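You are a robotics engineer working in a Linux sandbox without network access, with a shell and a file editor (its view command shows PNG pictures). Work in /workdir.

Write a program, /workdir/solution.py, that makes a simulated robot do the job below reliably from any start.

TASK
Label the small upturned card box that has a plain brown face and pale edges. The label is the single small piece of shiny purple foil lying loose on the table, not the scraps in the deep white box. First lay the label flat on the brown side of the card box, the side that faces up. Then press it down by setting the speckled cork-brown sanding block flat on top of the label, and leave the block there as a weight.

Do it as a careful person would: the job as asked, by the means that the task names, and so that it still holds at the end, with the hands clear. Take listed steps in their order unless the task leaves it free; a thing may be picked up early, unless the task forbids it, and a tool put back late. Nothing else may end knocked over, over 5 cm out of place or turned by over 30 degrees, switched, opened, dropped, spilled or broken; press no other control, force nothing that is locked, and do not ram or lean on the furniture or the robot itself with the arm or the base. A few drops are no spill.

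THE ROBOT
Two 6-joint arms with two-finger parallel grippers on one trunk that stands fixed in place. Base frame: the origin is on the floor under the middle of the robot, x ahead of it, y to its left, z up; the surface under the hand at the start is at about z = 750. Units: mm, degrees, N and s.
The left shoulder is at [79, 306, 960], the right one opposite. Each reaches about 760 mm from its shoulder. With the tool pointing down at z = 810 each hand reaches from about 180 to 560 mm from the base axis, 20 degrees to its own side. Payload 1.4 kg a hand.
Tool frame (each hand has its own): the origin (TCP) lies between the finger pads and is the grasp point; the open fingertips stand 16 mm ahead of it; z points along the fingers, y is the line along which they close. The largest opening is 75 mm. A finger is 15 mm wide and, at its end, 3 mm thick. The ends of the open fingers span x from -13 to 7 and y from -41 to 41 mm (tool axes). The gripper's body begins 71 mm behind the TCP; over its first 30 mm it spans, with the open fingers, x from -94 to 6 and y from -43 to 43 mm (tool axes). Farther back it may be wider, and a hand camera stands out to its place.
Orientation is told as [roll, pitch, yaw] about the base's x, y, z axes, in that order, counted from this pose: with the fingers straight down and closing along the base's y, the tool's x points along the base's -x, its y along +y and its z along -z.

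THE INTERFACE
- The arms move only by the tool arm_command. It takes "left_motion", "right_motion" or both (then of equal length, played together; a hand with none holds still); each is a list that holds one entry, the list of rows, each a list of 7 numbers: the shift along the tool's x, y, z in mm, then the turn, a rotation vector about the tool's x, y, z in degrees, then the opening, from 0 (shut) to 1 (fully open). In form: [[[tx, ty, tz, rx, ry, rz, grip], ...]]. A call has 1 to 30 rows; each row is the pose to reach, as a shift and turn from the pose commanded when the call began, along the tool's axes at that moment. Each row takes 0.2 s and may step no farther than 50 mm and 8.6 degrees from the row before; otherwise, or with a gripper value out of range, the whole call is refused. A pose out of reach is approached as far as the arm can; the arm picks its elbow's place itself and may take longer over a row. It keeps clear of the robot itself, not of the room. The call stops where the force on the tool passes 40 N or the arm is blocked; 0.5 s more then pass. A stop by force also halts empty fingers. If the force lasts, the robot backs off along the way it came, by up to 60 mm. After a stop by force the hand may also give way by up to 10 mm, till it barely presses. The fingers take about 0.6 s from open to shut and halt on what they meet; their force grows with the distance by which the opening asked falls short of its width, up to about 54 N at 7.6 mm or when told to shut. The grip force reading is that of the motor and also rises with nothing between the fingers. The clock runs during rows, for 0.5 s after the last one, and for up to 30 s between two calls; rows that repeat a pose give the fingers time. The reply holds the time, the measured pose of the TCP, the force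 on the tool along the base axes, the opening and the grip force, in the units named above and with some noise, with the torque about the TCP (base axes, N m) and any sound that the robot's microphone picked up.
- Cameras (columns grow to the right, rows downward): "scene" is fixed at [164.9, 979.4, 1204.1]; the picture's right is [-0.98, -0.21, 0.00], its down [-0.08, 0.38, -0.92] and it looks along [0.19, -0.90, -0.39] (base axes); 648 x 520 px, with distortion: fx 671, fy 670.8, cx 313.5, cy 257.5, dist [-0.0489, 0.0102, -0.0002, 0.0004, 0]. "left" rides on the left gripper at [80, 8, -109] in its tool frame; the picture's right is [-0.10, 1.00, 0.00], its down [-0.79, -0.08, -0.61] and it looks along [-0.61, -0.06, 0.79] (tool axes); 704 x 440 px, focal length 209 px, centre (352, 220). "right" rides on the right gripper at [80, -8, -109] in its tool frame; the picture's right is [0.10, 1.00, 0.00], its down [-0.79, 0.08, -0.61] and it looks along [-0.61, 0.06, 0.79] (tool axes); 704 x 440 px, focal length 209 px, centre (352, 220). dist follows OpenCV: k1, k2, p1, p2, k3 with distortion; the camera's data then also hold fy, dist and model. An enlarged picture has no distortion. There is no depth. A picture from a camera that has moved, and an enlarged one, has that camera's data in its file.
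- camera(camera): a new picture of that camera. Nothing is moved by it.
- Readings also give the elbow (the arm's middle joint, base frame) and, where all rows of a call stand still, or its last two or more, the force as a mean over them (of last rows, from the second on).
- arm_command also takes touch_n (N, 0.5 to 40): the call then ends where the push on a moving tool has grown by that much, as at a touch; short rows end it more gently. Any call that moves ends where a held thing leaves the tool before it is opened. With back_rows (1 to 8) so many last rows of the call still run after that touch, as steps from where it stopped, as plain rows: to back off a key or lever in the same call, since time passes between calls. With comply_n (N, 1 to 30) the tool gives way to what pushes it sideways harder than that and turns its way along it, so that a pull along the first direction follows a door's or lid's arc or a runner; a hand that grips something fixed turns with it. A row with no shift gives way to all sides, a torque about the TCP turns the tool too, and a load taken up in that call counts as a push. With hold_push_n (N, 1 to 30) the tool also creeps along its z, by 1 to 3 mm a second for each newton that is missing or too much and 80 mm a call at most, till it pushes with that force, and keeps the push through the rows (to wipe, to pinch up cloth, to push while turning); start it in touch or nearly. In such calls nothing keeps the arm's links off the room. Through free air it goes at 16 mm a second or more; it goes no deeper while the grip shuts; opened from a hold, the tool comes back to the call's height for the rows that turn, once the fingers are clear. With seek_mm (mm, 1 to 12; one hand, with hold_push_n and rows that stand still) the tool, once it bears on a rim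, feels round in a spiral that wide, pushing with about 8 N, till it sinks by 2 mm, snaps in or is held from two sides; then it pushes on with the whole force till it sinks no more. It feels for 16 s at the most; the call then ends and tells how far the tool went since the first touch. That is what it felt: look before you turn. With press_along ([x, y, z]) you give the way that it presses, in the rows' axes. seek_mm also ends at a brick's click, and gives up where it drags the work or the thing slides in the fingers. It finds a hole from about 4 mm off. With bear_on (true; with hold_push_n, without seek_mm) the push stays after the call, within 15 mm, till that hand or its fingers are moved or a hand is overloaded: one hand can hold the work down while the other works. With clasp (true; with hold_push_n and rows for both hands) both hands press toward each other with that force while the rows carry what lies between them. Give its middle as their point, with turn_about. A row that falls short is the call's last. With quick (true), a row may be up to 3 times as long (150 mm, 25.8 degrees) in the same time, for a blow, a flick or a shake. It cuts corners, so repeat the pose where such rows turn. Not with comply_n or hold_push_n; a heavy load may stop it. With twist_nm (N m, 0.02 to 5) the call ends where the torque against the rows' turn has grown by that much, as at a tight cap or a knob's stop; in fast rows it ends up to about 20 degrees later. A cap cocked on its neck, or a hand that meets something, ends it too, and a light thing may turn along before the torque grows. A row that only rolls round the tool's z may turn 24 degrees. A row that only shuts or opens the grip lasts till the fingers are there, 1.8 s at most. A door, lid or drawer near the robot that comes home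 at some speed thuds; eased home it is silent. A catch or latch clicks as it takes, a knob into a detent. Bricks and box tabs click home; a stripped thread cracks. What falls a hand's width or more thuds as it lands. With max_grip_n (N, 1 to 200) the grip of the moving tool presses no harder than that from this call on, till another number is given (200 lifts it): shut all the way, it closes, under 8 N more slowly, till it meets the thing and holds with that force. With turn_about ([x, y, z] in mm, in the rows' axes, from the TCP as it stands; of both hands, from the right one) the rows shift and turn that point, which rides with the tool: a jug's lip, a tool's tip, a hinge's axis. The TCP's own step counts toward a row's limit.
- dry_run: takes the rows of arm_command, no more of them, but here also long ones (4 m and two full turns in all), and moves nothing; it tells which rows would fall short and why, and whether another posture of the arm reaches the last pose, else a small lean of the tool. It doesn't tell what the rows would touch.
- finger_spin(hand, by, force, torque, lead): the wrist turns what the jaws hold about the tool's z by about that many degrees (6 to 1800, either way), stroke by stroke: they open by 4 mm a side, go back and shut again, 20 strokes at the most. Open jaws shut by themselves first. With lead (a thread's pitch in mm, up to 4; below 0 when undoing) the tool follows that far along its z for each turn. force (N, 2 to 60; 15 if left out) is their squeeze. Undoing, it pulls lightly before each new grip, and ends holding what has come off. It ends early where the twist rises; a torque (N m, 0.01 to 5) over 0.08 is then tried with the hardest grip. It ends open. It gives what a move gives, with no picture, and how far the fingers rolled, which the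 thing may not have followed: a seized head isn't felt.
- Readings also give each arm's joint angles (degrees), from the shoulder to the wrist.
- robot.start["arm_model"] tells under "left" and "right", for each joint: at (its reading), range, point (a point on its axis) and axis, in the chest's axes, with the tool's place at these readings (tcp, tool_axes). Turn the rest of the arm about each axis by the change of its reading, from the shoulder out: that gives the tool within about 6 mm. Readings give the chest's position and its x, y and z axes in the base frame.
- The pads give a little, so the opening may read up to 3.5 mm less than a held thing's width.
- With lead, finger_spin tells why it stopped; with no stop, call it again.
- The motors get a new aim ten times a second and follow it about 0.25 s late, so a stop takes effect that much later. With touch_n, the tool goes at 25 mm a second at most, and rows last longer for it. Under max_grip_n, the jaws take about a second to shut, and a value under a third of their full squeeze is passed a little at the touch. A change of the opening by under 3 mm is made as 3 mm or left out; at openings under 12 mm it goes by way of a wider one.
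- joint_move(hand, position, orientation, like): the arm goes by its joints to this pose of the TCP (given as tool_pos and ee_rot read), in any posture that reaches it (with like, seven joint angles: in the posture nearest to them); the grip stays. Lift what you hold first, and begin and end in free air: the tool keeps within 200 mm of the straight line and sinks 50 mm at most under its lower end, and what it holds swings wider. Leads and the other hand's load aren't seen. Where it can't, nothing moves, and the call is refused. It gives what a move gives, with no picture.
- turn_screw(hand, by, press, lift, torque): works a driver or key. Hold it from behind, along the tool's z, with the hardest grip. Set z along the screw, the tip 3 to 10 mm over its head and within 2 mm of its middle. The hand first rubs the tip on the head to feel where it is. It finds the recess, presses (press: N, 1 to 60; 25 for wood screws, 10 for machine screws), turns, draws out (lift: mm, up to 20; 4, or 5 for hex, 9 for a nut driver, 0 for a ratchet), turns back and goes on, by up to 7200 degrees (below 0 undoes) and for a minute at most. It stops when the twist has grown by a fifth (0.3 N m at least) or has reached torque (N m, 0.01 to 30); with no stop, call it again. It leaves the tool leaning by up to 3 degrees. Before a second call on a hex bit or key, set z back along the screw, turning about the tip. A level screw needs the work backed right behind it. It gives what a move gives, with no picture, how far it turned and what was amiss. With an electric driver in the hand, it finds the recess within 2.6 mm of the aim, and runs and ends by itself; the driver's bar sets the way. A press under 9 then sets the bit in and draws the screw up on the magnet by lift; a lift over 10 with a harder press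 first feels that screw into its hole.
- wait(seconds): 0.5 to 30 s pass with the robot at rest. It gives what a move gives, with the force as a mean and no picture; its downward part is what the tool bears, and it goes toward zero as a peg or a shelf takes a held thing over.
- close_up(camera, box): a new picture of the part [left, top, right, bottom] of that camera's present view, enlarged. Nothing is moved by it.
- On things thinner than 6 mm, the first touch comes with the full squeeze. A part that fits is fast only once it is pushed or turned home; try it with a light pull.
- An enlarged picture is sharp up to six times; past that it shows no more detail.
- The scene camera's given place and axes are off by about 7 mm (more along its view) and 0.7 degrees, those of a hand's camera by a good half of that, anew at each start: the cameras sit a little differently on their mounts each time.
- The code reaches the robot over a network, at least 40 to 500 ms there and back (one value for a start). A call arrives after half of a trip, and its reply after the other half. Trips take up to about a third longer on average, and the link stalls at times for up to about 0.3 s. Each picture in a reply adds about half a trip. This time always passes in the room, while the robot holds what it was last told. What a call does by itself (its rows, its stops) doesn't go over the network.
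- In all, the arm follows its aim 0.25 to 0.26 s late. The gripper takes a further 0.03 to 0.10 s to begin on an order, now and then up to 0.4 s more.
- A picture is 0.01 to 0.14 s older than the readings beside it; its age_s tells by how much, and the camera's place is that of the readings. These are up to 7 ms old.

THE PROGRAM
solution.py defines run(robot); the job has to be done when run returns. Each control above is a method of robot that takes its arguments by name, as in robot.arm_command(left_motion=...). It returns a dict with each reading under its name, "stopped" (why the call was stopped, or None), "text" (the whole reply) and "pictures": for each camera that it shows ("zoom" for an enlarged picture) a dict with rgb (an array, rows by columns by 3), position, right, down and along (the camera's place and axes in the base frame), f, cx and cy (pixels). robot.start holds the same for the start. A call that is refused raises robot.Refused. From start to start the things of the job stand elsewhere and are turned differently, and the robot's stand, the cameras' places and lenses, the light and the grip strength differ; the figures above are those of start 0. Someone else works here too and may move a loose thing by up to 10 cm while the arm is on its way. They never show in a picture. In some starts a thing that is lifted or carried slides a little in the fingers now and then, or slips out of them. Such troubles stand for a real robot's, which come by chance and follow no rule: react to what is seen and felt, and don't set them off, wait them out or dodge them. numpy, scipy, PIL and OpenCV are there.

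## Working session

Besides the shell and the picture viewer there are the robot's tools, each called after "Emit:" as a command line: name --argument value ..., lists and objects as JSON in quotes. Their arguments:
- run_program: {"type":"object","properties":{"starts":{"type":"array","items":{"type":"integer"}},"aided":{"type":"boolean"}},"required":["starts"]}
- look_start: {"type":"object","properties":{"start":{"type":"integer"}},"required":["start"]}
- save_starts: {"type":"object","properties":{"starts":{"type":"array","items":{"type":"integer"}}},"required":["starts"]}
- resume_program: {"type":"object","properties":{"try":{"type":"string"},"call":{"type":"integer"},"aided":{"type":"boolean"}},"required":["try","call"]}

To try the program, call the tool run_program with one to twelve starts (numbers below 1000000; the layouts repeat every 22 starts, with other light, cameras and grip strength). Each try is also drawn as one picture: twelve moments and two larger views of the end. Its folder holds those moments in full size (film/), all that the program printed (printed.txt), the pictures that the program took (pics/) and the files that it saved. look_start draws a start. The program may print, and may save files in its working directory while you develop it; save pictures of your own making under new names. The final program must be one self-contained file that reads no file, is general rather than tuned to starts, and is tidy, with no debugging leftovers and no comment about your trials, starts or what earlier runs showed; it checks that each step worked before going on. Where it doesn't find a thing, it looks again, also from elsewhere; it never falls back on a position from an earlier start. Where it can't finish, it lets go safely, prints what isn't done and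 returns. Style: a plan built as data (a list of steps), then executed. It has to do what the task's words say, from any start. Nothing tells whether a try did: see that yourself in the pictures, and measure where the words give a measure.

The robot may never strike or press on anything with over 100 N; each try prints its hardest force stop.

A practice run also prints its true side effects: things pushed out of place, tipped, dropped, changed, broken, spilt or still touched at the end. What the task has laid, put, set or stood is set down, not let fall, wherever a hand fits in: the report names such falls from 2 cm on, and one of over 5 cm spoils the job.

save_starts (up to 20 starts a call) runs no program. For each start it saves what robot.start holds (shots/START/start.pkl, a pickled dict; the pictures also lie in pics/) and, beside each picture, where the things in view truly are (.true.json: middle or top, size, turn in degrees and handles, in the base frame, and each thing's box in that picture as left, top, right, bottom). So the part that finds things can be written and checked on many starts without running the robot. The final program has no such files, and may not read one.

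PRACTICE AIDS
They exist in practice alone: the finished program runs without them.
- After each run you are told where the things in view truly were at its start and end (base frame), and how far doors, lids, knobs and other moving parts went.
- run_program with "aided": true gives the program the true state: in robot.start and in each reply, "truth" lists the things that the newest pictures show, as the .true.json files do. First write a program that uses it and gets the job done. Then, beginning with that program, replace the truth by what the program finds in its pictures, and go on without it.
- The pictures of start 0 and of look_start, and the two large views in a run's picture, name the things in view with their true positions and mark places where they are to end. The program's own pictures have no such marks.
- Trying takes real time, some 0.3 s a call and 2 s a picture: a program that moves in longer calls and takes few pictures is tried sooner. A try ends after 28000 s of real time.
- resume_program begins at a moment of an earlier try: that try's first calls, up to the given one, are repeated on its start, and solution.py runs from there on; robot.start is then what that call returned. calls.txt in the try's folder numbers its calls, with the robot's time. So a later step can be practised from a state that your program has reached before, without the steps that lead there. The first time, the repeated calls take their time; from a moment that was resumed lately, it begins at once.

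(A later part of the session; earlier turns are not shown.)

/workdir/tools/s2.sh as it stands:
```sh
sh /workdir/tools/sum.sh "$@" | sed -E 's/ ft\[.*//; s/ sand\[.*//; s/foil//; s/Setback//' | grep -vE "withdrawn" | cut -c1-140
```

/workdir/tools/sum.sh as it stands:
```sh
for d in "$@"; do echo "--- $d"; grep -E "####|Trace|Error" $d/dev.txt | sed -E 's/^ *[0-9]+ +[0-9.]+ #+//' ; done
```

Emit:
run_program --starts '[66,67,70,71,73,76,78,79]' --aided true

```text
start 66: the program ran to its end; ended at 117 s after 63 calls; force stops 0; side effects: none; picture: runs/050_start66/film.png
truly, at the start (base frame, mm): offcut of foil middle [325.0, 205.0, 754.0], its own corners [[283.0, 211.0, 761.0], [306.0, 169.0, 754.0], [367.0, 200.0, 756.0], [342.0, 241.0, 760.0]], 100% lying open; upturned card box middle [425.0, 447.0, 784.0], turned -60.0 degrees; sanding block middle [284.0, 40.0, 765.0], turned -77.0 degrees; free end of the tape middle [283.0, -178.0, 828.0], slid to 0.0 (shut 0.0, open 45.0); tape roll middle [367.0, -176.0, 808.0], turned to 0.0 degrees (shut 0.0, open 360.0); red tape dispenser middle [355.0, -176.0, 798.0], turned -89.0 degrees; wooden pot middle [440.0, 188.0, 758.0], turned -50.0 degrees; wooden pot lid middle [557.0, 12.0, 782.0], turned -108.0 degrees; swivel lid middle [498.0, 343.0, 780.0], turned to 128.7 degrees (shut 0.0, open 135.0); wooden pot middle [555.0, -9.0, 779.0], turned -115.0 degrees; wooden pot lid middle [553.0, -42.0, 774.0], turned -87.0 degrees; wooden pot middle [498.0, 278.0, 761.0], turned -80.0 degrees; wooden box middle [500.0, 255.0, 763.0], turned -86.0 degrees; wooden pot middle [547.0, -55.0, 762.0], turned -142.0 degrees; small patterned box middle [332.0, -247.0, 758.0], turned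 -92.0 degrees; wooden pot middle [552.0, -77.0, 780.0], turned -95.0 degrees
truly, at the end (base frame, mm): upturned card box middle [425.0, 447.0, 784.0], turned -60.0 degrees; sanding block middle [430.0, 439.0, 834.0], turned 42.0 degrees; free end of the tape middle [283.0, -178.0, 828.0], slid to 0.0 (shut 0.0, open 45.0); red gift box lid middle [336.0, -366.0, 783.0], turned -93.0 degrees; small patterned box middle [332.0, -247.0, 758.0], turned -92.0 degrees; tape roll middle [367.0, -176.0, 808.0], turned to 0.0 degrees (shut 0.0, open 360.0); offcut of foil middle [511.0, -316.0, 933.0], its own corners [[472.0, -277.0, 920.0], [499.0, -371.0, 932.0], [552.0, -355.0, 946.0], [526.0, -263.0, 927.0]], 100% lying open; ball of spoilt foil middle [499.0, -256.0, 910.0], turned 98.0 degrees; red tape dispenser middle [355.0, -176.0, 798.0], turned -89.0 degrees; ball of spoilt foil middle [548.0, -243.0, 910.0], turned 51.0 degrees; swivel lid middle [498.0, 343.0, 780.0], turned to 128.7 degrees (shut 0.0, open 135.0); wooden pot middle [440.0, 188.0, 758.0], turned -50.0 degrees; wooden box middle [319.0, 630.0, 846.0], turned 159.0 degrees; lattice lid middle [365.0, -568.0, 784.0], turned to -0.0 degrees (shut 0.0, open 100.0); wooden pot middle [498.0, 278.0, 761.0], turned -80.0 degrees; wooden box middle [500.0, 255.0, 763.0], turned -86.0 degrees
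truly, parts that move: free end of the tape slides from 0 (shut) to 45 (open) mm: 0 at the start, 0 to 0 on the way, 0 at the end; tape roll turns from 0 (shut) to 360 (open) degrees: 0 at the start, 0 to 0 on the way, 0 at the end; swivel lid turns from 0 (shut) to 135 (open) degrees: 128.7 at the start, 128.7 to 128.7 on the way, 128.7 at the end; swivel lid turns from 0 (shut) to 135 (open) degrees: 128.7 at the start, 128.7 to 128.7 on the way, 128.7 at the end; swivel lid turns from 0 (shut) to 135 (open) degrees: -0 at the start, -0 to -0 on the way, -0 at the end; swivel lid turns from 0 (shut) to 135 (open) degrees: 0 at the start, 0 to 0 on the way, 0 at the end; swivel lid turns from 0 (shut) to 135 (open) degrees: 0 at the start, 0 to 0 on the way, 0 at the end; swivel lid turns from 0 (shut) to 135 (open) degrees: -0 at the start, -0 to -0 on the way, -0 at the end
Done: the label lies on the box, under the sanding block.

start 67: the program ran to its end; ended at 228 s after 114 calls; force stops 0; side effects: none; picture: runs/050_start67/film.png
truly, at the start (base frame, mm): offcut of foil middle [325.0, -45.0, 754.0], its own corners [[283.0, -39.0, 761.0], [306.0, -81.0, 754.0], [367.0, -50.0, 756.0], [342.0, -9.0, 760.0]], 100% lying open; upturned card box middle [336.0, 166.0, 784.0], turned 174.0 degrees; sanding block middle [395.0, -168.0, 765.0], turned 115.0 degrees; swivel lid middle [497.0, 93.0, 780.0], turned to 128.7 degrees (shut 0.0, open 135.0); wooden pot middle [498.0, 28.0, 761.0], turned -80.0 degrees; wooden pot middle [440.0, -62.0, 758.0], turned -50.0 degrees; wooden box middle [500.0, 5.0, 763.0], turned -86.0 degrees; wooden box middle [319.0, 380.0, 846.0], turned 159.0 degrees; swivel lid middle [323.0, 396.0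, 851.0], turned to -0.0 degrees (shut 0.0, open 135.0); free end of the tape middle [283.0, -428.0, 828.0], slid to 0.0 (shut 0.0, open 45.0); wooden pot lid middle [557.0, -238.0, 782.0], turned -108.0 degrees; tape roll middle [367.0, -426.0, 808.0], turned to 0.0 degrees (shut 0.0, open 360.0); wooden pot middle [555.0, -259.0, 779.0], turned -115.0 degrees; swivel lid middle [447.0, 406.0, 866.0], turned to -0.0 degrees (shut 0.0, open 135.0); wooden box middle [447.0, 406.0, 849.0], turned -157.0 degrees; swivel lid middle [256.0, 412.0, 810.0], turned to -0.0 degrees (shut 0.0, open 135.0)
truly, at the end (base frame, mm): upturned card box middle [336.0, 166.0, 784.0], turned 174.0 degrees; sanding block middle [338.0, 165.0, 838.0], turned 93.0 degrees; wooden box middle [319.0, 380.0, 846.0], turned 159.0 degrees; swivel lid middle [323.0, 396.0, 851.0], turned to -0.0 degrees (shut 0.0, open 135.0); free end of the tape middle [283.0, -428.0, 828.0], slid to 0.0 (shut 0.0, open 45.0); swivel lid middle [256.0, 412.0, 810.0], turned to -0.0 degrees (shut 0.0, open 135.0); wooden box middle [257.0, 428.0, 809.0], turned 169.0 degrees; swivel lid middle [311.0, 514.0, 881.0], turned to 0.0 degrees (shut 0.0, open 135.0); wooden box middle [306.0, 473.0, 827.0], turned -82.0 degrees; wooden box middle [259.0, 462.0, 809.0], turned 173.0 degrees; wooden box middle [311.0, 514.0, 864.0], turned -130.0 degrees; tape roll middle [367.0, -426.0, 808.0], turned to 0.0 degrees (shut 0.0, open 360.0); swivel lid middle [447.0, 406.0, 866.0], turned to -0.0 degrees (shut 0.0, open 135.0); wooden box middle [447.0, 406.0, 849.0], turned -157.0 degrees; swivel lid middle [425.0, 470.0, 865.0], turned to -0.0 degrees (shut 0.0, open 135.0); red tape dispenser middle [355.0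, -426.0, 798.0], turned -89.0 degrees
truly, parts that move: swivel lid turns from 0 (shut) to 135 (open) degrees: 128.7 at the start, 128.7 to 128.7 on the way, 128.7 at the end; swivel lid turns from 0 (shut) to 135 (open) degrees: -0 at the start, -0 to -0 on the way, -0 at the end; free end of the tape slides from 0 (shut) to 45 (open) mm: 0 at the start, 0 to 0 on the way, 0 at the end; tape roll turns from 0 (shut) to 360 (open) degrees: 0 at the start, 0 to 0 on the way, 0 at the end; swivel lid turns from 0 (shut) to 135 (open) degrees: -0 at the start, -0 to -0 on the way, -0 at the end; swivel lid turns from 0 (shut) to 135 (open) degrees: -0 at the start, -0 to -0 on the way, -0 at the end; swivel lid turns from 0 (shut) to 135 (open) degrees: 128.7 at the start, 128.7 to 128.7 on the way, 128.7 at the end; swivel lid turns from 0 (shut) to 135 (open) degrees: -0 at the start, -0 to -0 on the way, -0 at the end
bring the block within reach: the check afterwards failed
Done: the label lies on the box, under the sanding block.

start 70: the program ran to its end; ended at 129 s after 59 calls; force stops 0; side effects: none; picture: runs/050_start70/film.png
truly, at the start (base frame, mm): offcut of foil middle [325.0, 5.0, 754.0], its own corners [[283.0, 11.0, 761.0], [306.0, -31.0, 754.0], [367.0, 0.0, 756.0], [342.0, 41.0, 760.0]], 100% lying open; upturned card box middle [363.0, 238.0, 784.0], turned 142.0 degrees; sanding block middle [276.0, -87.0, 765.0], turned -80.0 degrees; wooden pot middle [440.0, -12.0, 758.0], turned -50.0 degrees; swivel lid middle [497.0, 143.0, 780.0], turned to 128.7 degrees (shut 0.0, open 135.0); wooden pot middle [498.0, 78.0, 761.0], turned -80.0 degrees; free end of the tape middle [283.0, -378.0, 828.0], slid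 to 0.0 (shut 0.0, open 45.0); wooden box middle [500.0, 55.0, 763.0], turned -86.0 degrees; tape roll middle [367.0, -376.0, 808.0], turned to 0.0 degrees (shut 0.0, open 360.0); wooden pot lid middle [557.0, -188.0, 782.0], turned -108.0 degrees; wooden box middle [319.0, 430.0, 846.0], turned 159.0 degrees; red tape dispenser middle [355.0, -376.0, 798.0], turned -89.0 degrees; swivel lid middle [323.0, 446.0, 851.0], turned to -0.0 degrees (shut 0.0, open 135.0); wooden pot middle [586.0, -200.0, 783.0], turned 123.0 degrees; wooden pot lid middle [584.0, -227.0, 774.0], turned -86.0 degrees; wooden pot lid middle [583.0, -264.0, 776.0], turned -90.0 degrees
truly, at the end (base frame, mm): upturned card box middle [363.0, 238.0, 784.0], turned 142.0 degrees; sanding block middle [370.0, 232.0, 834.0], turned 62.0 degrees; free end of the tape middle [283.0, -378.0, 828.0], slid to 0.0 (shut 0.0, open 45.0); wooden box middle [319.0, 430.0, 846.0], turned 159.0 degrees; swivel lid middle [323.0, 446.0, 851.0], turned to -0.0 degrees (shut 0.0, open 135.0); tape roll middle [367.0, -376.0, 808.0], turned to 0.0 degrees (shut 0.0, open 360.0); swivel lid middle [256.0, 462.0, 810.0], turned to -0.0 degrees (shut 0.0, open 135.0); wooden box middle [257.0, 478.0, 809.0], turned 169.0 degrees; swivel lid middle [258.0, 496.0, 809.0], turned to 0.0 degrees (shut 0.0, open 135.0); red tape dispenser middle [355.0, -376.0, 798.0], turned -89.0 degrees; swivel lid middle [290.0, 521.0, 827.0], turned to -0.0 degrees (shut 0.0, open 135.0); wooden box middle [259.0, 512.0, 809.0], turned 173.0 degrees; wooden box middle [306.0, 523.0, 827.0], turned -82.0 degrees; swivel lid middle [311.0, 564.0, 881.0], turned to 0.0 degrees (shut 0.0, open 135.0); swivel lid middle [447.0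, 456.0, 866.0], turned to -0.0 degrees (shut 0.0, open 135.0); wooden box middle [311.0, 564.0, 864.0], turned -130.0 degrees
truly, parts that move: swivel lid turns from 0 (shut) to 135 (open) degrees: 128.7 at the start, 128.7 to 128.7 on the way, 128.7 at the end; free end of the tape slides from 0 (shut) to 45 (open) mm: 0 at the start, 0 to 0 on the way, 0 at the end; tape roll turns from 0 (shut) to 360 (open) degrees: 0 at the start, 0 to 0 on the way, 0 at the end; swivel lid turns from 0 (shut) to 135 (open) degrees: -0 at the start, -0 to -0 on the way, -0 at the end; swivel lid turns from 0 (shut) to 135 (open) degrees: -0 at the start, -0 to -0 on the way, -0 at the end; swivel lid turns from 0 (shut) to 135 (open) degrees: -0 at the start, -0 to -0 on the way, -0 at the end; swivel lid turns from 0 (shut) to 135 (open) degrees: 128.7 at the start, 128.7 to 128.7 on the way, 128.7 at the end; swivel lid turns from 0 (shut) to 135 (open) degrees: 0 at the start, 0 to 0 on the way, 0 at the end
Done: the label lies on the box, under the sanding block.

start 71: the program ran to its end; ended at 106 s after 67 calls; force stops 0; side effects: none; picture: runs/050_start71/film.png
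truly, at the start (base frame, mm): offcut of foil middle [275.0, 5.0, 754.0], its own corners [[233.0, 11.0, 761.0], [256.0, -31.0, 754.0], [317.0, 0.0, 756.0], [292.0, 41.0, 760.0]], 100% lying open; upturned card box middle [261.0, 242.0, 784.0], turned -111.0 degrees; sanding block middle [366.0, -82.0, 765.0], turned 2.0 degrees; swivel lid middle [447.0, 143.0, 780.0], turned to 128.7 degrees (shut 0.0, open 135.0); wooden pot middle [448.0, 78.0, 761.0], turned -80.0 degrees; wooden pot middle [390.0, -12.0, 758.0], turned -50.0 degrees; wooden box middle [269.0, 430.0, 846.0], turned 159.0 degrees; wooden box middle [450.0, 55.0, 763.0], turned -86.0 degrees; swivel lid middle [273.0, 446.0, 851.0], turned to -0.0 degrees (shut 0.0, open 135.0); swivel lid middle [397.0, 456.0, 866.0], turned to -0.0 degrees (shut 0.0, open 135.0); wooden box middle [397.0, 456.0, 849.0], turned -157.0 degrees; swivel lid middle [488.0, 432.0, 833.0], turned to 0.0 degrees (shut 0.0, open 135.0); wooden box middle [310.0, 477.0, 823.0], turned -70.0 degrees; wooden box middle [488.0, 432.0, 816.0], turned 178.0 degrees; swivel lid middle [386.0, 490.0, 833.0], turned to -0.0 degrees (shut 0.0, open 135.0); wooden box middle [386.0, 490.0, 816.0], turned 14.0 degrees
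truly, at the end (base frame, mm): upturned card box middle [261.0, 242.0, 784.0], turned -111.0 degrees; sanding block middle [258.0, 247.0, 834.0], turned -13.0 degrees; wooden box middle [269.0, 430.0, 846.0], turned 159.0 degrees; swivel lid middle [273.0, 446.0, 851.0], turned to -0.0 degrees (shut 0.0, open 135.0); free end of the tape middle [233.0, -378.0, 828.0], slid to 0.0 (shut 0.0, open 45.0); tape roll middle [317.0, -376.0, 808.0], turned to 0.0 degrees (shut 0.0, open 360.0); swivel lid middle [397.0, 456.0, 866.0], turned to -0.0 degrees (shut 0.0, open 135.0); wooden box middle [310.0, 477.0, 823.0], turned -70.0 degrees; wooden box middle [397.0, 456.0, 849.0], turned -157.0 degrees; red tape dispenser middle [305.0, -376.0, 798.0], turned -88.0 degrees; wooden box middle [256.0, 523.0, 827.0], turned -82.0 degrees; swivel lid middle [375.0, 520.0, 865.0], turned to -0.0 degrees (shut 0.0, open 135.0); swivel lid middle [386.0, 490.0, 833.0], turned to -0.0 degrees (shut 0.0, open 135.0); wooden box middle [376.0, 516.0, 849.0], turned -158.0 degrees; wooden box middle [386.0, 490.0, 816.0], turned 14.0 degrees; small patterned box middle [282.0, -447.0, 758.0], turned -92.0 degrees
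truly, parts that move: swivel lid turns from 0 (shut) to 135 (open) degrees: 128.7 at the start, 128.7 to 128.7 on the way, 128.7 at the end; swivel lid turns from 0 (shut) to 135 (open) degrees: -0 at the start, -0 to -0 on the way, -0 at the end; swivel lid turns from 0 (shut) to 135 (open) degrees: -0 at the start, -0 to -0 on the way, -0 at the end; swivel lid turns from 0 (shut) to 135 (open) degrees: 0 at the start, 0 to 0 on the way, 0 at the end; swivel lid turns from 0 (shut) to 135 (open) degrees: -0 at the start, -0 to -0 on the way, -0 at the end; free end of the tape slides from 0 (shut) to 45 (open) mm: 0 at the start, 0 to 0 on the way, 0 at the end; tape roll turns from 0 (shut) to 360 (open) degrees: 0 at the start, 0 to 0 on the way, 0 at the end; swivel lid turns from 0 (shut) to 135 (open) degrees: -0 at the start, -0 to -0 on the way, -0 at the end
Done: the label lies on the box, under the sanding block.

start 73: the program ran to its end; ended at 91 s after 62 calls; force stops 0; side effects: none; picture: runs/050_start73/film.png
truly, at the start (base frame, mm): offcut of foil middle [325.0, 205.0, 754.0], its own corners [[283.0, 211.0, 761.0], [306.0, 169.0, 754.0], [367.0, 200.0, 756.0], [342.0, 241.0, 760.0]], 100% lying open; upturned card box middle [301.0, 296.0, 784.0], turned -75.0 degrees; sanding block middle [433.0, 61.0, 765.0], turned -20.0 degrees; free end of the tape middle [283.0, -178.0, 828.0], slid to 0.0 (shut 0.0, open 45.0); tape roll middle [367.0, -176.0, 808.0], turned to 0.0 degrees (shut 0.0, open 360.0); red tape dispenser middle [355.0, -176.0, 798.0], turned -89.0 degrees; wooden pot middle [440.0, 188.0, 758.0], turned -50.0 degrees; swivel lid middle [498.0, 343.0, 780.0], turned to 128.7 degrees (shut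 0.0, open 135.0); wooden pot lid middle [557.0, 12.0, 782.0], turned -108.0 degrees; wooden pot middle [498.0, 278.0, 761.0], turned -80.0 degrees; wooden pot middle [555.0, -9.0, 779.0], turned -115.0 degrees; wooden pot middle [549.0, 16.0, 762.0], turned 8.0 degrees; wooden box middle [500.0, 255.0, 763.0], turned -86.0 degrees; small patterned box middle [332.0, -247.0, 758.0], turned -92.0 degrees; wooden pot middle [586.0, 0.0, 783.0], turned 123.0 degrees; wooden box middle [319.0, 630.0, 846.0], turned 159.0 degrees
truly, at the end (base frame, mm): upturned card box middle [301.0, 296.0, 784.0], turned -75.0 degrees; sanding block middle [298.0, 298.0, 834.0], turned 24.0 degrees; red gift box lid middle [336.0, -366.0, 783.0], turned -93.0 degrees; free end of the tape middle [283.0, -178.0, 828.0], slid to 0.0 (shut 0.0, open 45.0); ball of spoilt foil middle [476.0, -291.0, 903.0], turned -58.0 degrees; ball of spoilt foil middle [497.0, -345.0, 911.0], turned -74.0 degrees; small patterned box middle [332.0, -247.0, 758.0], turned -92.0 degrees; offcut of foil middle [511.0, -316.0, 933.0], its own corners [[472.0, -277.0, 920.0], [499.0, -371.0, 932.0], [552.0, -355.0, 946.0], [526.0, -263.0, 927.0]], 100% lying open; tape roll middle [367.0, -176.0, 808.0], turned to 0.0 degrees (shut 0.0, open 360.0); ball of spoilt foil middle [499.0, -256.0, 910.0], turned 98.0 degrees; red tape dispenser middle [355.0, -176.0, 798.0], turned -89.0 degrees; ball of spoilt foil middle [548.0, -243.0, 910.0], turned 51.0 degrees; swivel lid middle [498.0, 343.0, 780.0], turned to 128.7 degrees (shut 0.0, open 135.0); wooden pot middle [440.0, 188.0, 758.0], turned -50.0 degrees; wooden box middle [319.0, 630.0, 846.0], turned 159.0 degrees; lattice lid middle [365.0, -568.0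, 784.0], turned to -0.0 degrees (shut 0.0, open 100.0)
truly, parts that move: free end of the tape slides from 0 (shut) to 45 (open) mm: 0 at the start, 0 to 0 on the way, 0 at the end; tape roll turns from 0 (shut) to 360 (open) degrees: 0 at the start, 0 to 0 on the way, 0 at the end; swivel lid turns from 0 (shut) to 135 (open) degrees: 128.7 at the start, 128.7 to 128.7 on the way, 128.7 at the end; swivel lid turns from 0 (shut) to 135 (open) degrees: 128.7 at the start, 128.7 to 128.7 on the way, 128.7 at the end; swivel lid turns from 0 (shut) to 135 (open) degrees: -0 at the start, -0 to -0 on the way, -0 at the end; lattice lid turns from 0 (shut) to 100 (open) degrees: -0 at the start, -0 to -0 on the way, -0 at the end
Done: the label lies on the box, under the sanding block.

start 76: the program ran to its end; ended at 109 s after 64 calls; force stops 0; side effects: none; picture: runs/050_start76/film.png
truly, at the start (base frame, mm): offcut of foil middle [325.0, 205.0, 754.0], its own corners [[283.0, 211.0, 761.0], [306.0, 169.0, 754.0], [367.0, 200.0, 756.0], [342.0, 241.0, 760.0]], 100% lying open; upturned card box middle [387.0, 345.0, 784.0], turned -107.0 degrees; sanding block middle [343.0, 82.0, 765.0], turned 80.0 degrees; swivel lid middle [498.0, 343.0, 780.0], turned to 128.7 degrees (shut 0.0, open 135.0); free end of the tape middle [283.0, -178.0, 828.0], slid to 0.0 (shut 0.0, open 45.0); wooden box middle [319.0, 630.0, 846.0], turned 159.0 degrees; swivel lid middle [323.0, 646.0, 851.0], turned to -0.0 degrees (shut 0.0, open 135.0); tape roll middle [367.0, -176.0, 808.0], turned to 0.0 degrees (shut 0.0, open 360.0); swivel lid middle [447.0, 656.0, 866.0], turned to -0.0 degrees (shut 0.0, open 135.0); wooden pot middle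 [498.0, 278.0, 761.0], turned -80.0 degrees; wooden box middle [447.0, 656.0, 849.0], turned -157.0 degrees; red tape dispenser middle [355.0, -176.0, 798.0], turned -89.0 degrees; wooden box middle [500.0, 255.0, 763.0], turned -86.0 degrees; wooden box middle [360.0, 677.0, 823.0], turned -70.0 degrees; swivel lid middle [444.0, 653.0, 785.0], turned to 0.0 degrees (shut 0.0, open 135.0); swivel lid middle [538.0, 632.0, 833.0], turned to 0.0 degrees (shut 0.0, open 135.0)
truly, at the end (base frame, mm): upturned card box middle [387.0, 345.0, 784.0], turned -107.0 degrees; sanding block middle [385.0, 343.0, 834.0], turned 169.0 degrees; red gift box lid middle [336.0, -366.0, 783.0], turned -93.0 degrees; free end of the tape middle [283.0, -178.0, 828.0], slid to 0.0 (shut 0.0, open 45.0); small patterned box middle [332.0, -247.0, 758.0], turned -92.0 degrees; offcut of foil middle [511.0, -316.0, 933.0], its own corners [[472.0, -277.0, 920.0], [499.0, -371.0, 932.0], [552.0, -355.0, 946.0], [526.0, -263.0, 927.0]], 100% lying open; tape roll middle [367.0, -176.0, 808.0], turned to 0.0 degrees (shut 0.0, open 360.0); ball of spoilt foil middle [499.0, -256.0, 910.0], turned 98.0 degrees; red tape dispenser middle [355.0, -176.0, 798.0], turned -89.0 degrees; swivel lid middle [498.0, 343.0, 780.0], turned to 128.7 degrees (shut 0.0, open 135.0); wooden box middle [319.0, 630.0, 846.0], turned 159.0 degrees; lattice lid middle [365.0, -568.0, 784.0], turned to -0.0 degrees (shut 0.0, open 100.0); wooden pot middle [440.0, 188.0, 758.0], turned -50.0 degrees; ball of spoilt foil middle [576.0, -393.0, 911.0], turned 114.0 degrees; wooden pot middle [498.0, 278.0, 761.0], turned -80.0 degrees; swivel lid middle [323.0, 646.0, 851.0], turned to -0.0 degrees (shut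 0.0, open 135.0)
truly, parts that move: swivel lid turns from 0 (shut) to 135 (open) degrees: 128.7 at the start, 128.7 to 128.7 on the way, 128.7 at the end; free end of the tape slides from 0 (shut) to 45 (open) mm: 0 at the start, 0 to 0 on the way, 0 at the end; swivel lid turns from 0 (shut) to 135 (open) degrees: -0 at the start, -0 to -0 on the way, -0 at the end; tape roll turns from 0 (shut) to 360 (open) degrees: 0 at the start, 0 to 0 on the way, 0 at the end; swivel lid turns from 0 (shut) to 135 (open) degrees: -0 at the start, -0 to -0 on the way, -0 at the end; swivel lid turns from 0 (shut) to 135 (open) degrees: 0 at the start, 0 to 0 on the way, 0 at the end; swivel lid turns from 0 (shut) to 135 (open) degrees: 0 at the start, 0 to 0 on the way, 0 at the end; swivel lid turns from 0 (shut) to 135 (open) degrees: 128.7 at the start, 128.7 to 128.7 on the way, 128.7 at the end
Done: the label lies on the box, under the sanding block.

start 78: the program ran to its end; ended at 189 s after 103 calls; force stops 0; side effects: none; picture: runs/050_start78/film.png
truly, at the start (base frame, mm): offcut of foil middle [275.0, 55.0, 754.0], its own corners [[233.0, 61.0, 761.0], [256.0, 19.0, 754.0], [317.0, 50.0, 756.0], [292.0, 91.0, 760.0]], 100% lying open; upturned card box middle [264.0, 207.0, 784.0], turned 153.0 degrees; sanding block middle [400.0, -86.0, 765.0], turned 89.0 degrees; wooden pot middle [390.0, 38.0, 758.0], turned -50.0 degrees; swivel lid middle [447.0, 193.0, 780.0], turned to 128.7 degrees (shut 0.0, open 135.0); wooden pot middle [448.0, 128.0, 761.0], turned -80.0 degrees; wooden box middle [450.0, 105.0, 763.0], turned -86.0 degrees; wooden pot lid middle [507.0, -137.0, 782.0], turned -108.0 degrees; wooden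 pot middle [505.0, -159.0, 779.0], turned -115.0 degrees; free end of the tape middle [233.0, -328.0, 828.0], slid to 0.0 (shut 0.0, open 45.0); tape roll middle [317.0, -326.0, 808.0], turned to 0.0 degrees (shut 0.0, open 360.0); wooden pot lid middle [503.0, -192.0, 774.0], turned -87.0 degrees; wooden pot middle [536.0, -150.0, 783.0], turned 123.0 degrees; red tape dispenser middle [305.0, -326.0, 798.0], turned -88.0 degrees; wooden pot middle [497.0, -205.0, 762.0], turned -142.0 degrees; wooden pot middle [503.0, -227.0, 780.0], turned -95.0 degrees
truly, at the end (base frame, mm): upturned card box middle [264.0, 207.0, 784.0], turned 153.0 degrees; sanding block middle [266.0, 213.0, 834.0], turned -104.0 degrees; free end of the tape middle [233.0, -328.0, 828.0], slid to 0.0 (shut 0.0, open 45.0); tape roll middle [317.0, -326.0, 808.0], turned to 0.0 degrees (shut 0.0, open 360.0); ball of spoilt foil middle [449.0, -406.0, 910.0], turned 98.0 degrees; red tape dispenser middle [305.0, -326.0, 798.0], turned -88.0 degrees; small patterned box middle [282.0, -397.0, 758.0], turned -92.0 degrees; offcut of foil middle [462.0, -466.0, 933.0], its own corners [[422.0, -427.0, 920.0], [449.0, -521.0, 932.0], [502.0, -505.0, 946.0], [476.0, -413.0, 927.0]], 100% lying open; red gift box lid middle [286.0, -516.0, 783.0], turned -93.0 degrees; ball of spoilt foil middle [499.0, -502.0, 910.0], turned -27.0 degrees; ball of spoilt foil middle [466.0, -543.0, 910.0], turned 67.0 degrees; swivel lid middle [447.0, 193.0, 780.0], turned to 128.7 degrees (shut 0.0, open 135.0); wooden pot middle [500.0, -315.0, 779.0], turned -75.0 degrees; wooden pot lid middle [499.0, -282.0, 782.0], turned -111.0 degrees; ribbon reel middle [483.0, -418.0, 774.0], turned -90.0 degrees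; offcut of foil middle [503.0, -535.0, 932.0], its own corners [[453.0, -519.0, 933.0], [469.0, -571.0, 938.0], [553.0, -548.0, 938.0], [537.0, -498.0, 932.0]], 100% lying open
truly, parts that move: swivel lid turns from 0 (shut) to 135 (open) degrees: 128.7 at the start, -0 to 128.7 on the way, 128.7 at the end; free end of the tape slides from 0 (shut) to 45 (open) mm: 0 at the start, 0 to 0 on the way, 0 at the end; tape roll turns from 0 (shut) to 360 (open) degrees: 0 at the start, 0 to 0 on the way, 0 at the end; swivel lid turns from 0 (shut) to 135 (open) degrees: 128.7 at the start, 128.7 to 128.7 on the way, 128.7 at the end; swivel lid turns from 0 (shut) to 135 (open) degrees: -0 at the start, -0 to -0 on the way, -0 at the end; swivel lid turns from 0 (shut) to 135 (open) degrees: -0 at the start, -0 to -0 on the way, -0 at the end; swivel lid turns from 0 (shut) to 135 (open) degrees: 0 at the start, 0 to 0 on the way, 0 at the end; swivel lid turns from 0 (shut) to 135 (open) degrees: -0 at the start, -0 to -0 on the way, -0 at the end
Done: the label lies on the box, under the sanding block.

start 79: the program ran to its end; ended at 120 s after 63 calls; force stops 0; side effects: none; picture: runs/050_start79/film.png
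truly, at the start (base frame, mm): offcut of foil middle [275.0, 55.0, 754.0], its own corners [[233.0, 61.0, 761.0], [256.0, 19.0, 754.0], [317.0, 50.0, 756.0], [292.0, 91.0, 760.0]], 100% lying open; upturned card box middle [259.0, 253.0, 784.0], turned -83.0 degrees; sanding block middle [325.0, -83.0, 765.0], turned 34.0 degrees; swivel lid middle [447.0, 193.0, 780.0], turned to 128.7 degrees (shut 0.0, open 135.0); wooden pot middle [448.0, 128.0, 761.0], turned -80.0 degrees; wooden box middle [450.0, 105.0, 763.0], turned -86.0 degrees; wooden pot middle [390.0, 38.0, 758.0], turned -50.0 degrees; wooden box middle [269.0, 480.0, 846.0], turned 159.0 degrees; swivel lid middle [273.0, 496.0, 851.0], turned to -0.0 degrees (shut 0.0, open 135.0); swivel lid middle [397.0, 506.0, 866.0], turned to -0.0 degrees (shut 0.0, open 135.0); wooden box middle [397.0, 506.0, 849.0], turned -157.0 degrees; free end of the tape middle [233.0, -328.0, 828.0], slid to 0.0 (shut 0.0, open 45.0); tape roll middle [317.0, -326.0, 808.0], turned to 0.0 degrees (shut 0.0, open 360.0); swivel lid middle [488.0, 482.0, 833.0], turned to 0.0 degrees (shut 0.0, open 135.0); wooden box middle [310.0, 527.0, 823.0], turned -70.0 degrees; wooden pot lid middle [507.0, -138.0, 782.0], turned -108.0 degrees
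truly, at the end (base frame, mm): upturned card box middle [259.0, 253.0, 784.0], turned -83.0 degrees; sanding block middle [259.0, 247.0, 834.0], turned -165.0 degrees; free end of the tape middle [233.0, -328.0, 828.0], slid to 0.0 (shut 0.0, open 45.0); tape roll middle [317.0, -326.0, 808.0], turned to 0.0 degrees (shut 0.0, open 360.0); wooden box middle [269.0, 480.0, 846.0], turned 159.0 degrees; swivel lid middle [273.0, 496.0, 851.0], turned to -0.0 degrees (shut 0.0, open 135.0); red tape dispenser middle [305.0, -326.0, 798.0], turned -89.0 degrees; ball of spoilt foil middle [449.0, -406.0, 910.0], turned 98.0 degrees; pressed wad of spoilt foil middle [446.0, -405.0, 871.0], turned 34.0 degrees; small patterned box middle [282.0, -397.0, 758.0], turned -92.0 degrees; swivel lid middle [397.0, 506.0, 866.0], turned to -0.0 degrees (shut 0.0, open 135.0); offcut of foil middle [461.0, -466.0, 933.0], its own corners [[422.0, -427.0, 920.0], [449.0, -521.0, 932.0], [502.0, -505.0, 946.0], [476.0, -413.0, 927.0]], 100% lying open; wooden box middle [310.0, 527.0, 823.0], turned -70.0 degrees; swivel lid middle [206.0, 512.0, 810.0], turned to -0.0 degrees (shut 0.0, open 135.0); ball of spoilt foil middle [470.0, -453.0, 911.0], turned -168.0 degrees; wooden box middle [397.0, 506.0, 849.0], turned -157.0 degrees
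truly, parts that move: swivel lid turns from 0 (shut) to 135 (open) degrees: 128.7 at the start, 128.7 to 128.7 on the way, 128.7 at the end; swivel lid turns from 0 (shut) to 135 (open) degrees: -0 at the start, -0 to -0 on the way, -0 at the end; swivel lid turns from 0 (shut) to 135 (open) degrees: -0 at the start, -0 to -0 on the way, -0 at the end; free end of the tape slides from 0 (shut) to 45 (open) mm: 0 at the start, 0 to 0 on the way, 0 at the end; tape roll turns from 0 (shut) to 360 (open) degrees: 0 at the start, 0 to 0 on the way, 0 at the end; swivel lid turns from 0 (shut) to 135 (open) degrees: 0 at the start, 0 to 0 on the way, 0 at the end; swivel lid turns from 0 (shut) to 135 (open) degrees: 128.7 at the start, 128.7 to 128.7 on the way, 128.7 at the end; swivel lid turns from 0 (shut) to 135 (open) degrees: -0 at the start, -0 to -0 on the way, -0 at the end
Done: the label lies on the box, under the sanding block.
```

```bash
cd /workdir; sh tools/s2.sh runs/050* | cut -c1-110 | grep -vE "END|set |smoo" | uniq; python3 tools/lastlabel.py runs/050_start*
```

```text
--- runs/050_start66
 DOWN c3 [ 0.4  8.5] h5 out1 roll0.2 push5 F8 p0 rel-3
 SHUT w1.0 [331, 207, 753] L56/59 W43/42 y35 z[0, 15, 8, 10] o0.98
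 pick [334, 217, 897] L43/47 W45/42 y21 z[5, 0, 37, 52] o0.64 
 lay  [430, 441, 822] L56/60 W42/42 y38 z[0, 15, 8, 12] o0.97 
 pick [430, 441, 822] L56/60 W42/42 y38 z[0, 15, 8, 12] o0.97 
--- runs/050_start67
 DOWN c3 [-4.5 15.3] h4 out1 roll0.2 push5 F6 p0 rel30
 SHUT w0.9 [331, -39, 759] L55/65 W48/37 y34 z[18, 21, 11, 0] o0.99
 pick [336, -27, 893] L48/42 W39/37 y12 z[28, 0, 53, 63] o0.53 
 lay  [343, 166, 822] L58/66 W48/40 y91 z[4, 3, 8, 0] o1.00 
 DOWN c1 [ 21.9  25.6] h10 out-1 roll-0.6 push4 F6 p0 rel29
 pick [340, 166, 822] L59/67 W47/41 y89 z[0, 9, 6, 1] o1.00 
--- runs/050_start70
 DOWN c3 [  2.1  16. ] h6 out1 roll0.2 push5 F6 p0 rel28
 SHUT w1.0 [329, 7, 754] L56/67 W48/42 y34 z[6, 2, 0, 9] o1.00
 pick [332, 18, 896] L49/50 W42/41 y22 z[25, 0, 45, 69] o0.68 
 lay  [367, 231, 822] L58/67 W49/42 y58 z[0, 1, 1, 10] o1.00 
 pick [367, 231, 822] L58/67 W49/42 y58 z[0, 1, 1, 10] o1.00 
--- runs/050_start71
 DOWN c3 [ 4.2 -1.2] h5 out1 roll0.2 push5 F6 p0 rel31
 SHUT w1.0 [281, 9, 754] L55/69 W48/42 y30 z[9, 4, 1, 0] o1.00
 pick [283, 8, 909] L55/64 W45/43 y28 z[17, 0, 26, 29] o0.95 
 lay  [259, 239, 823] L58/68 W48/43 y-18 z[8, 4, 2, 0] o1.00 
 pick [259, 239, 823] L58/68 W48/43 y-18 z[8, 4, 2, 0] o1.00 
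--- runs/050_start73
 DOWN c1 [ 1.8  2.7] h5 out-1 roll-1.4 push5 F8 p0 rel10
 SHUT w1.0 [318, 203, 754] L68/58 W40/46 y37 z[9, 0, 2, 12] o1.00
 pick [314, 190, 896] L48/43 W41/45 y17 z[49, 55, 17, 0] o0.65 
 lay  [299, 303, 822] L68/59 W40/48 y22 z[4, 0, 1, 4] o1.00 
 pick [299, 303, 822] L68/59 W40/48 y22 z[4, 0, 1, 4] o1.00 
--- runs/050_start76
 DOWN c3 [-0.7  6.4] h3 out1 roll0.2 push5 F9 p0 rel-4
 SHUT w1.4 [329, 208, 752] L58/67 W49/42 y30 z[1, 6, 0, 1] o1.00
 pick [331, 222, 894] L47/50 W44/41 y14 z[22, 0, 45, 60] o0.60 
 lay  [387, 344, 821] L59/67 W48/41 y-14 z[0, 6, 0, 2] o1.00 
 pick [387, 344, 821] L59/67 W48/41 y-14 z[0, 6, 0, 2] o1.00 
--- runs/050_start78
 DOWN c1 [ 3.5  4.9] h5 out-1 roll-1.4 push5 F6 p0 rel35
 SHUT w1.1 [270, 49, 757] L64/52 W42/48 y28 z[0, 0, 17, 18] o0.98
 pick [263, 34, 896] L53/50 W40/41 y18 z[40, 56, 25, 0] o0.62 
 lay  [259, 208, 823] L67/55 W42/47 y67 z[0, 3, 8, 7] o1.00 
 pick [259, 208, 823] L67/55 W42/47 y67 z[0, 3, 8, 7] o1.00 
--- runs/050_start79
 DOWN c3 [ 0.9  7.4] h5 out1 roll0.2 push5 F6 p0 rel25
 SHUT w1.7 [280, 60, 753] L56/69 W49/43 y32 z[3, 1, 0, 8] o1.00
 pick [282, 68, 896] L48/51 W42/42 y18 z[23, 0, 46, 66] o0.67 
 lay  [259, 247, 822] L59/68 W49/43 y11 z[3, 1, 0, 9] o1.00 
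 pick [259, 247, 822] L59/68 W49/43 y11 z[3, 1, 0, 9] o1.00 
```

View /workdir/view/a.png

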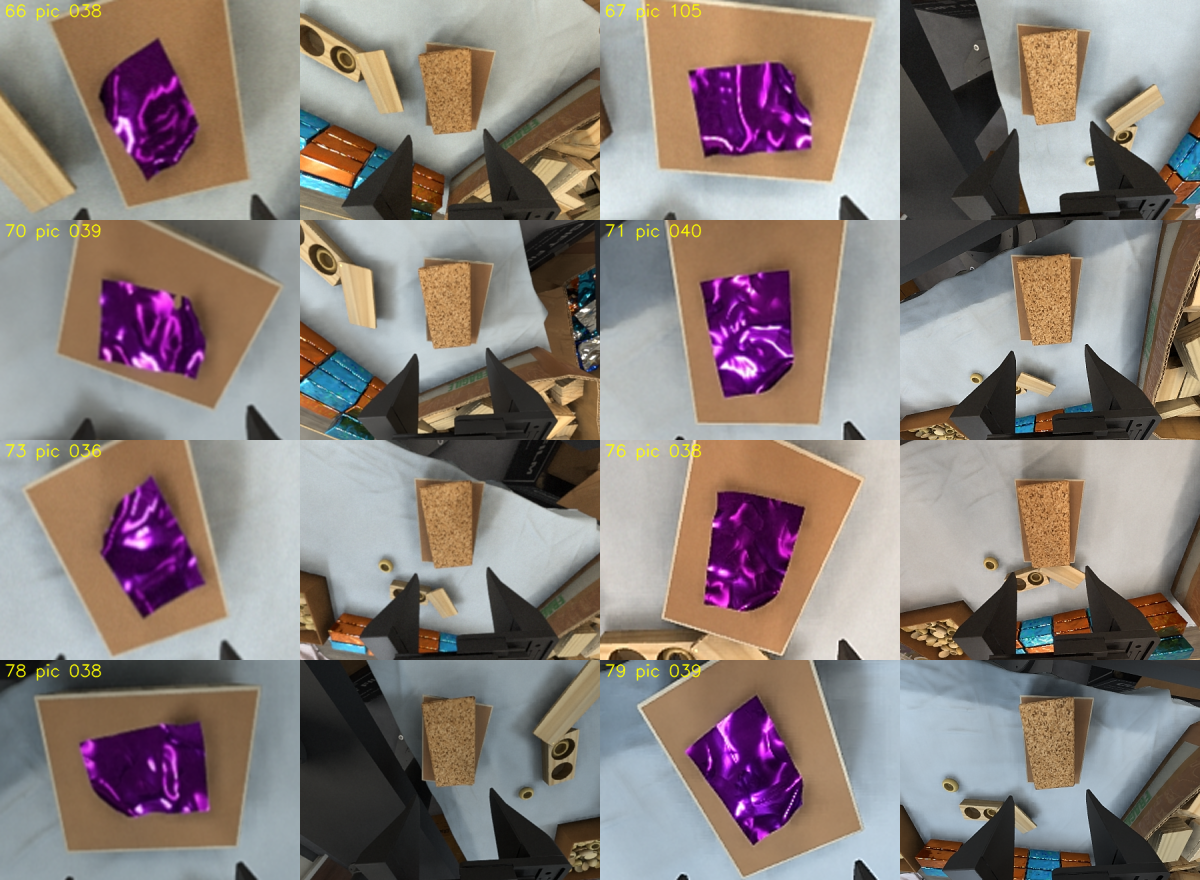

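```bash
cd /workdir; grep -A200 "set the block" runs/050_start67/dev.txt | sed -E 's/ \| b .*hold/ hold/; s/ \| b .*//; s/ F \[[^]]*\]//' | cut -c1-175 | head -34; python3 - <<'E'
import cv2,glob,numpy as np
f=sorted(glob.glob('/workdir/runs/050_start67/film/*'))
ims=[cv2.imread(x) for x in f[-2:]]
print(ims[0].shape)
cv2.imwrite('/workdir/view/a.png',np.hstack(ims))
E
```

```text
 94 190.0 ===== set the block on the label
 95 197.1 l move [ 231.8  124.8  895. ] y-87 p0 v22 err [-0.5 -0.4 -1.6] dy-0.0 w61.7 sand[232.0, 132.0, 903.0] y94.0 ft[884.0, 922.0]
 96 197.1 l LOOK  card[ 1.1 -8.3 -1.5] labe[-0.5 -7.4  3. ]^ len68 o0.97 hold [ 2.6  0. ] 6.6
 97 200.5 l move [ 339.5  161.1  870.6] y-88 p0 v22 err [ 0.  -1.9 -1.7] dy0.2 w61.7 sand[338.0, 163.0, 880.0] y93.0 ft[861.0, 899.0]
 98 202.2 l move [ 339.5  161.1  855.6] y-88 p0 v10 err [-0.8  0.6 -1. ] dy0.1 w61.7 sand[338.0, 166.0, 866.0] y93.0 ft[847.0, 885.0]
 99 202.2 l LOOK   hold [ 1.5  0. ] 6.6
100 205.0 l move [ 339.5  160.   839.6] y-88 p0 v5 err [-0.7 -0.3 -1.8] dy-0.1 w61.7 sand[339.0, 165.0, 849.0] y93.0 ft[831.0, 868.0]
101 206.1     step z836.9 sand[339.0, 165.0, 848.0] y93.0 ft[830.0, 867.0] foil[340, 166, 822] 
102 207.1     step z835.3 sand[339.0, 165.0, 847.0] y93.0 ft[828.0, 865.0] foil[340, 166, 822] 
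103 208.2     step z833.2 sand[339.0, 165.0, 845.0] y93.0 ft[826.0, 863.0] foil[340, 166, 822] 
104 209.2     step z831.4 sand[339.0, 165.0, 843.0] y93.0 ft[824.0, 861.0] foil[340, 166, 822] 
105 210.3     step z830.0 sand[338.0, 166.0, 841.0] y93.0 ft[823.0, 860.0] foil[340, 166, 822] 
106 211.3     step z828.8 sand[338.0, 165.0, 840.0] y93.0 ft[822.0, 859.0] foil[340, 166, 822] 
107 212.4     step z828.4 sand[338.0, 165.0, 840.0] y93.0 ft[821.0, 858.0] foil[340, 166, 822] 
108 213.8 l grip 75.0 w 74.7 F 0.7 [ 338.2  160.5  827.2] foil[340, 166, 821] L60/69 W50/42 y90 z[5, 0, 2, 1] o1.00 sand[338.0, 165.0, 838.0] y93.0 ft[819.0, 857.0]
109 217.4 l move [ 338.2  160.5  865.2] y-88 p0 v5 err [-1.3  0.4 -0.2] dy0.0 w74.7 
110 218.6 l grip 75.0 w 74.7 F -2.0 [ 337.1  160.7  865.1] foil[340, 166, 821] L60/69 W50/42 y90 z[5, 0, 2, 1] o1.00 sand[338.0, 165.0, 838.0] y93.0 ft[819.0, 857.0]
110 218.6 ####   withdrawn sand[338.0, 165.0, 838.0] y93.0 ft[819.0, 857.0]
111 220.3 l move [ 340.6  133.6  919. ] y-88 p0 v36 err [-2.3 -0.4  0.3] dy-0.2 w74.7 
112 220.3 l LOOK  sand[ 2.7 -2.4 -3.8]^ 
112 220.3 #### set  foil[340, 166, 821] L60/69 W50/42 y90 z[5, 0, 2, 1] o1.00 sand[338.0, 165.0, 838.0] y93.0 ft[819.0, 857.0]
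112 220.3 ===== take the hands clear
113 222.8 l move [ 339.1  135.1  975. ] y-88 p0 v36 err [-0.8  0.2 -0.7] dy0.2 w74.7 
114 228.1 l move [ 260.  340.  975.] y0 p0 v36 err [-2.  -0.7  1.4] dy0.1 w74.7 
114 228.1 #### END t228 foil[340, 166, 821] L60/69 W50/42 y90 z[5, 0, 2, 1] o1.00 card[336.0, 166.0, 784.0] y174.0 ft[750.0, 819.0] sand[338.0, 165.0, 838.0] y93.0 ft[819.0, 8
(400, 640, 3)
```

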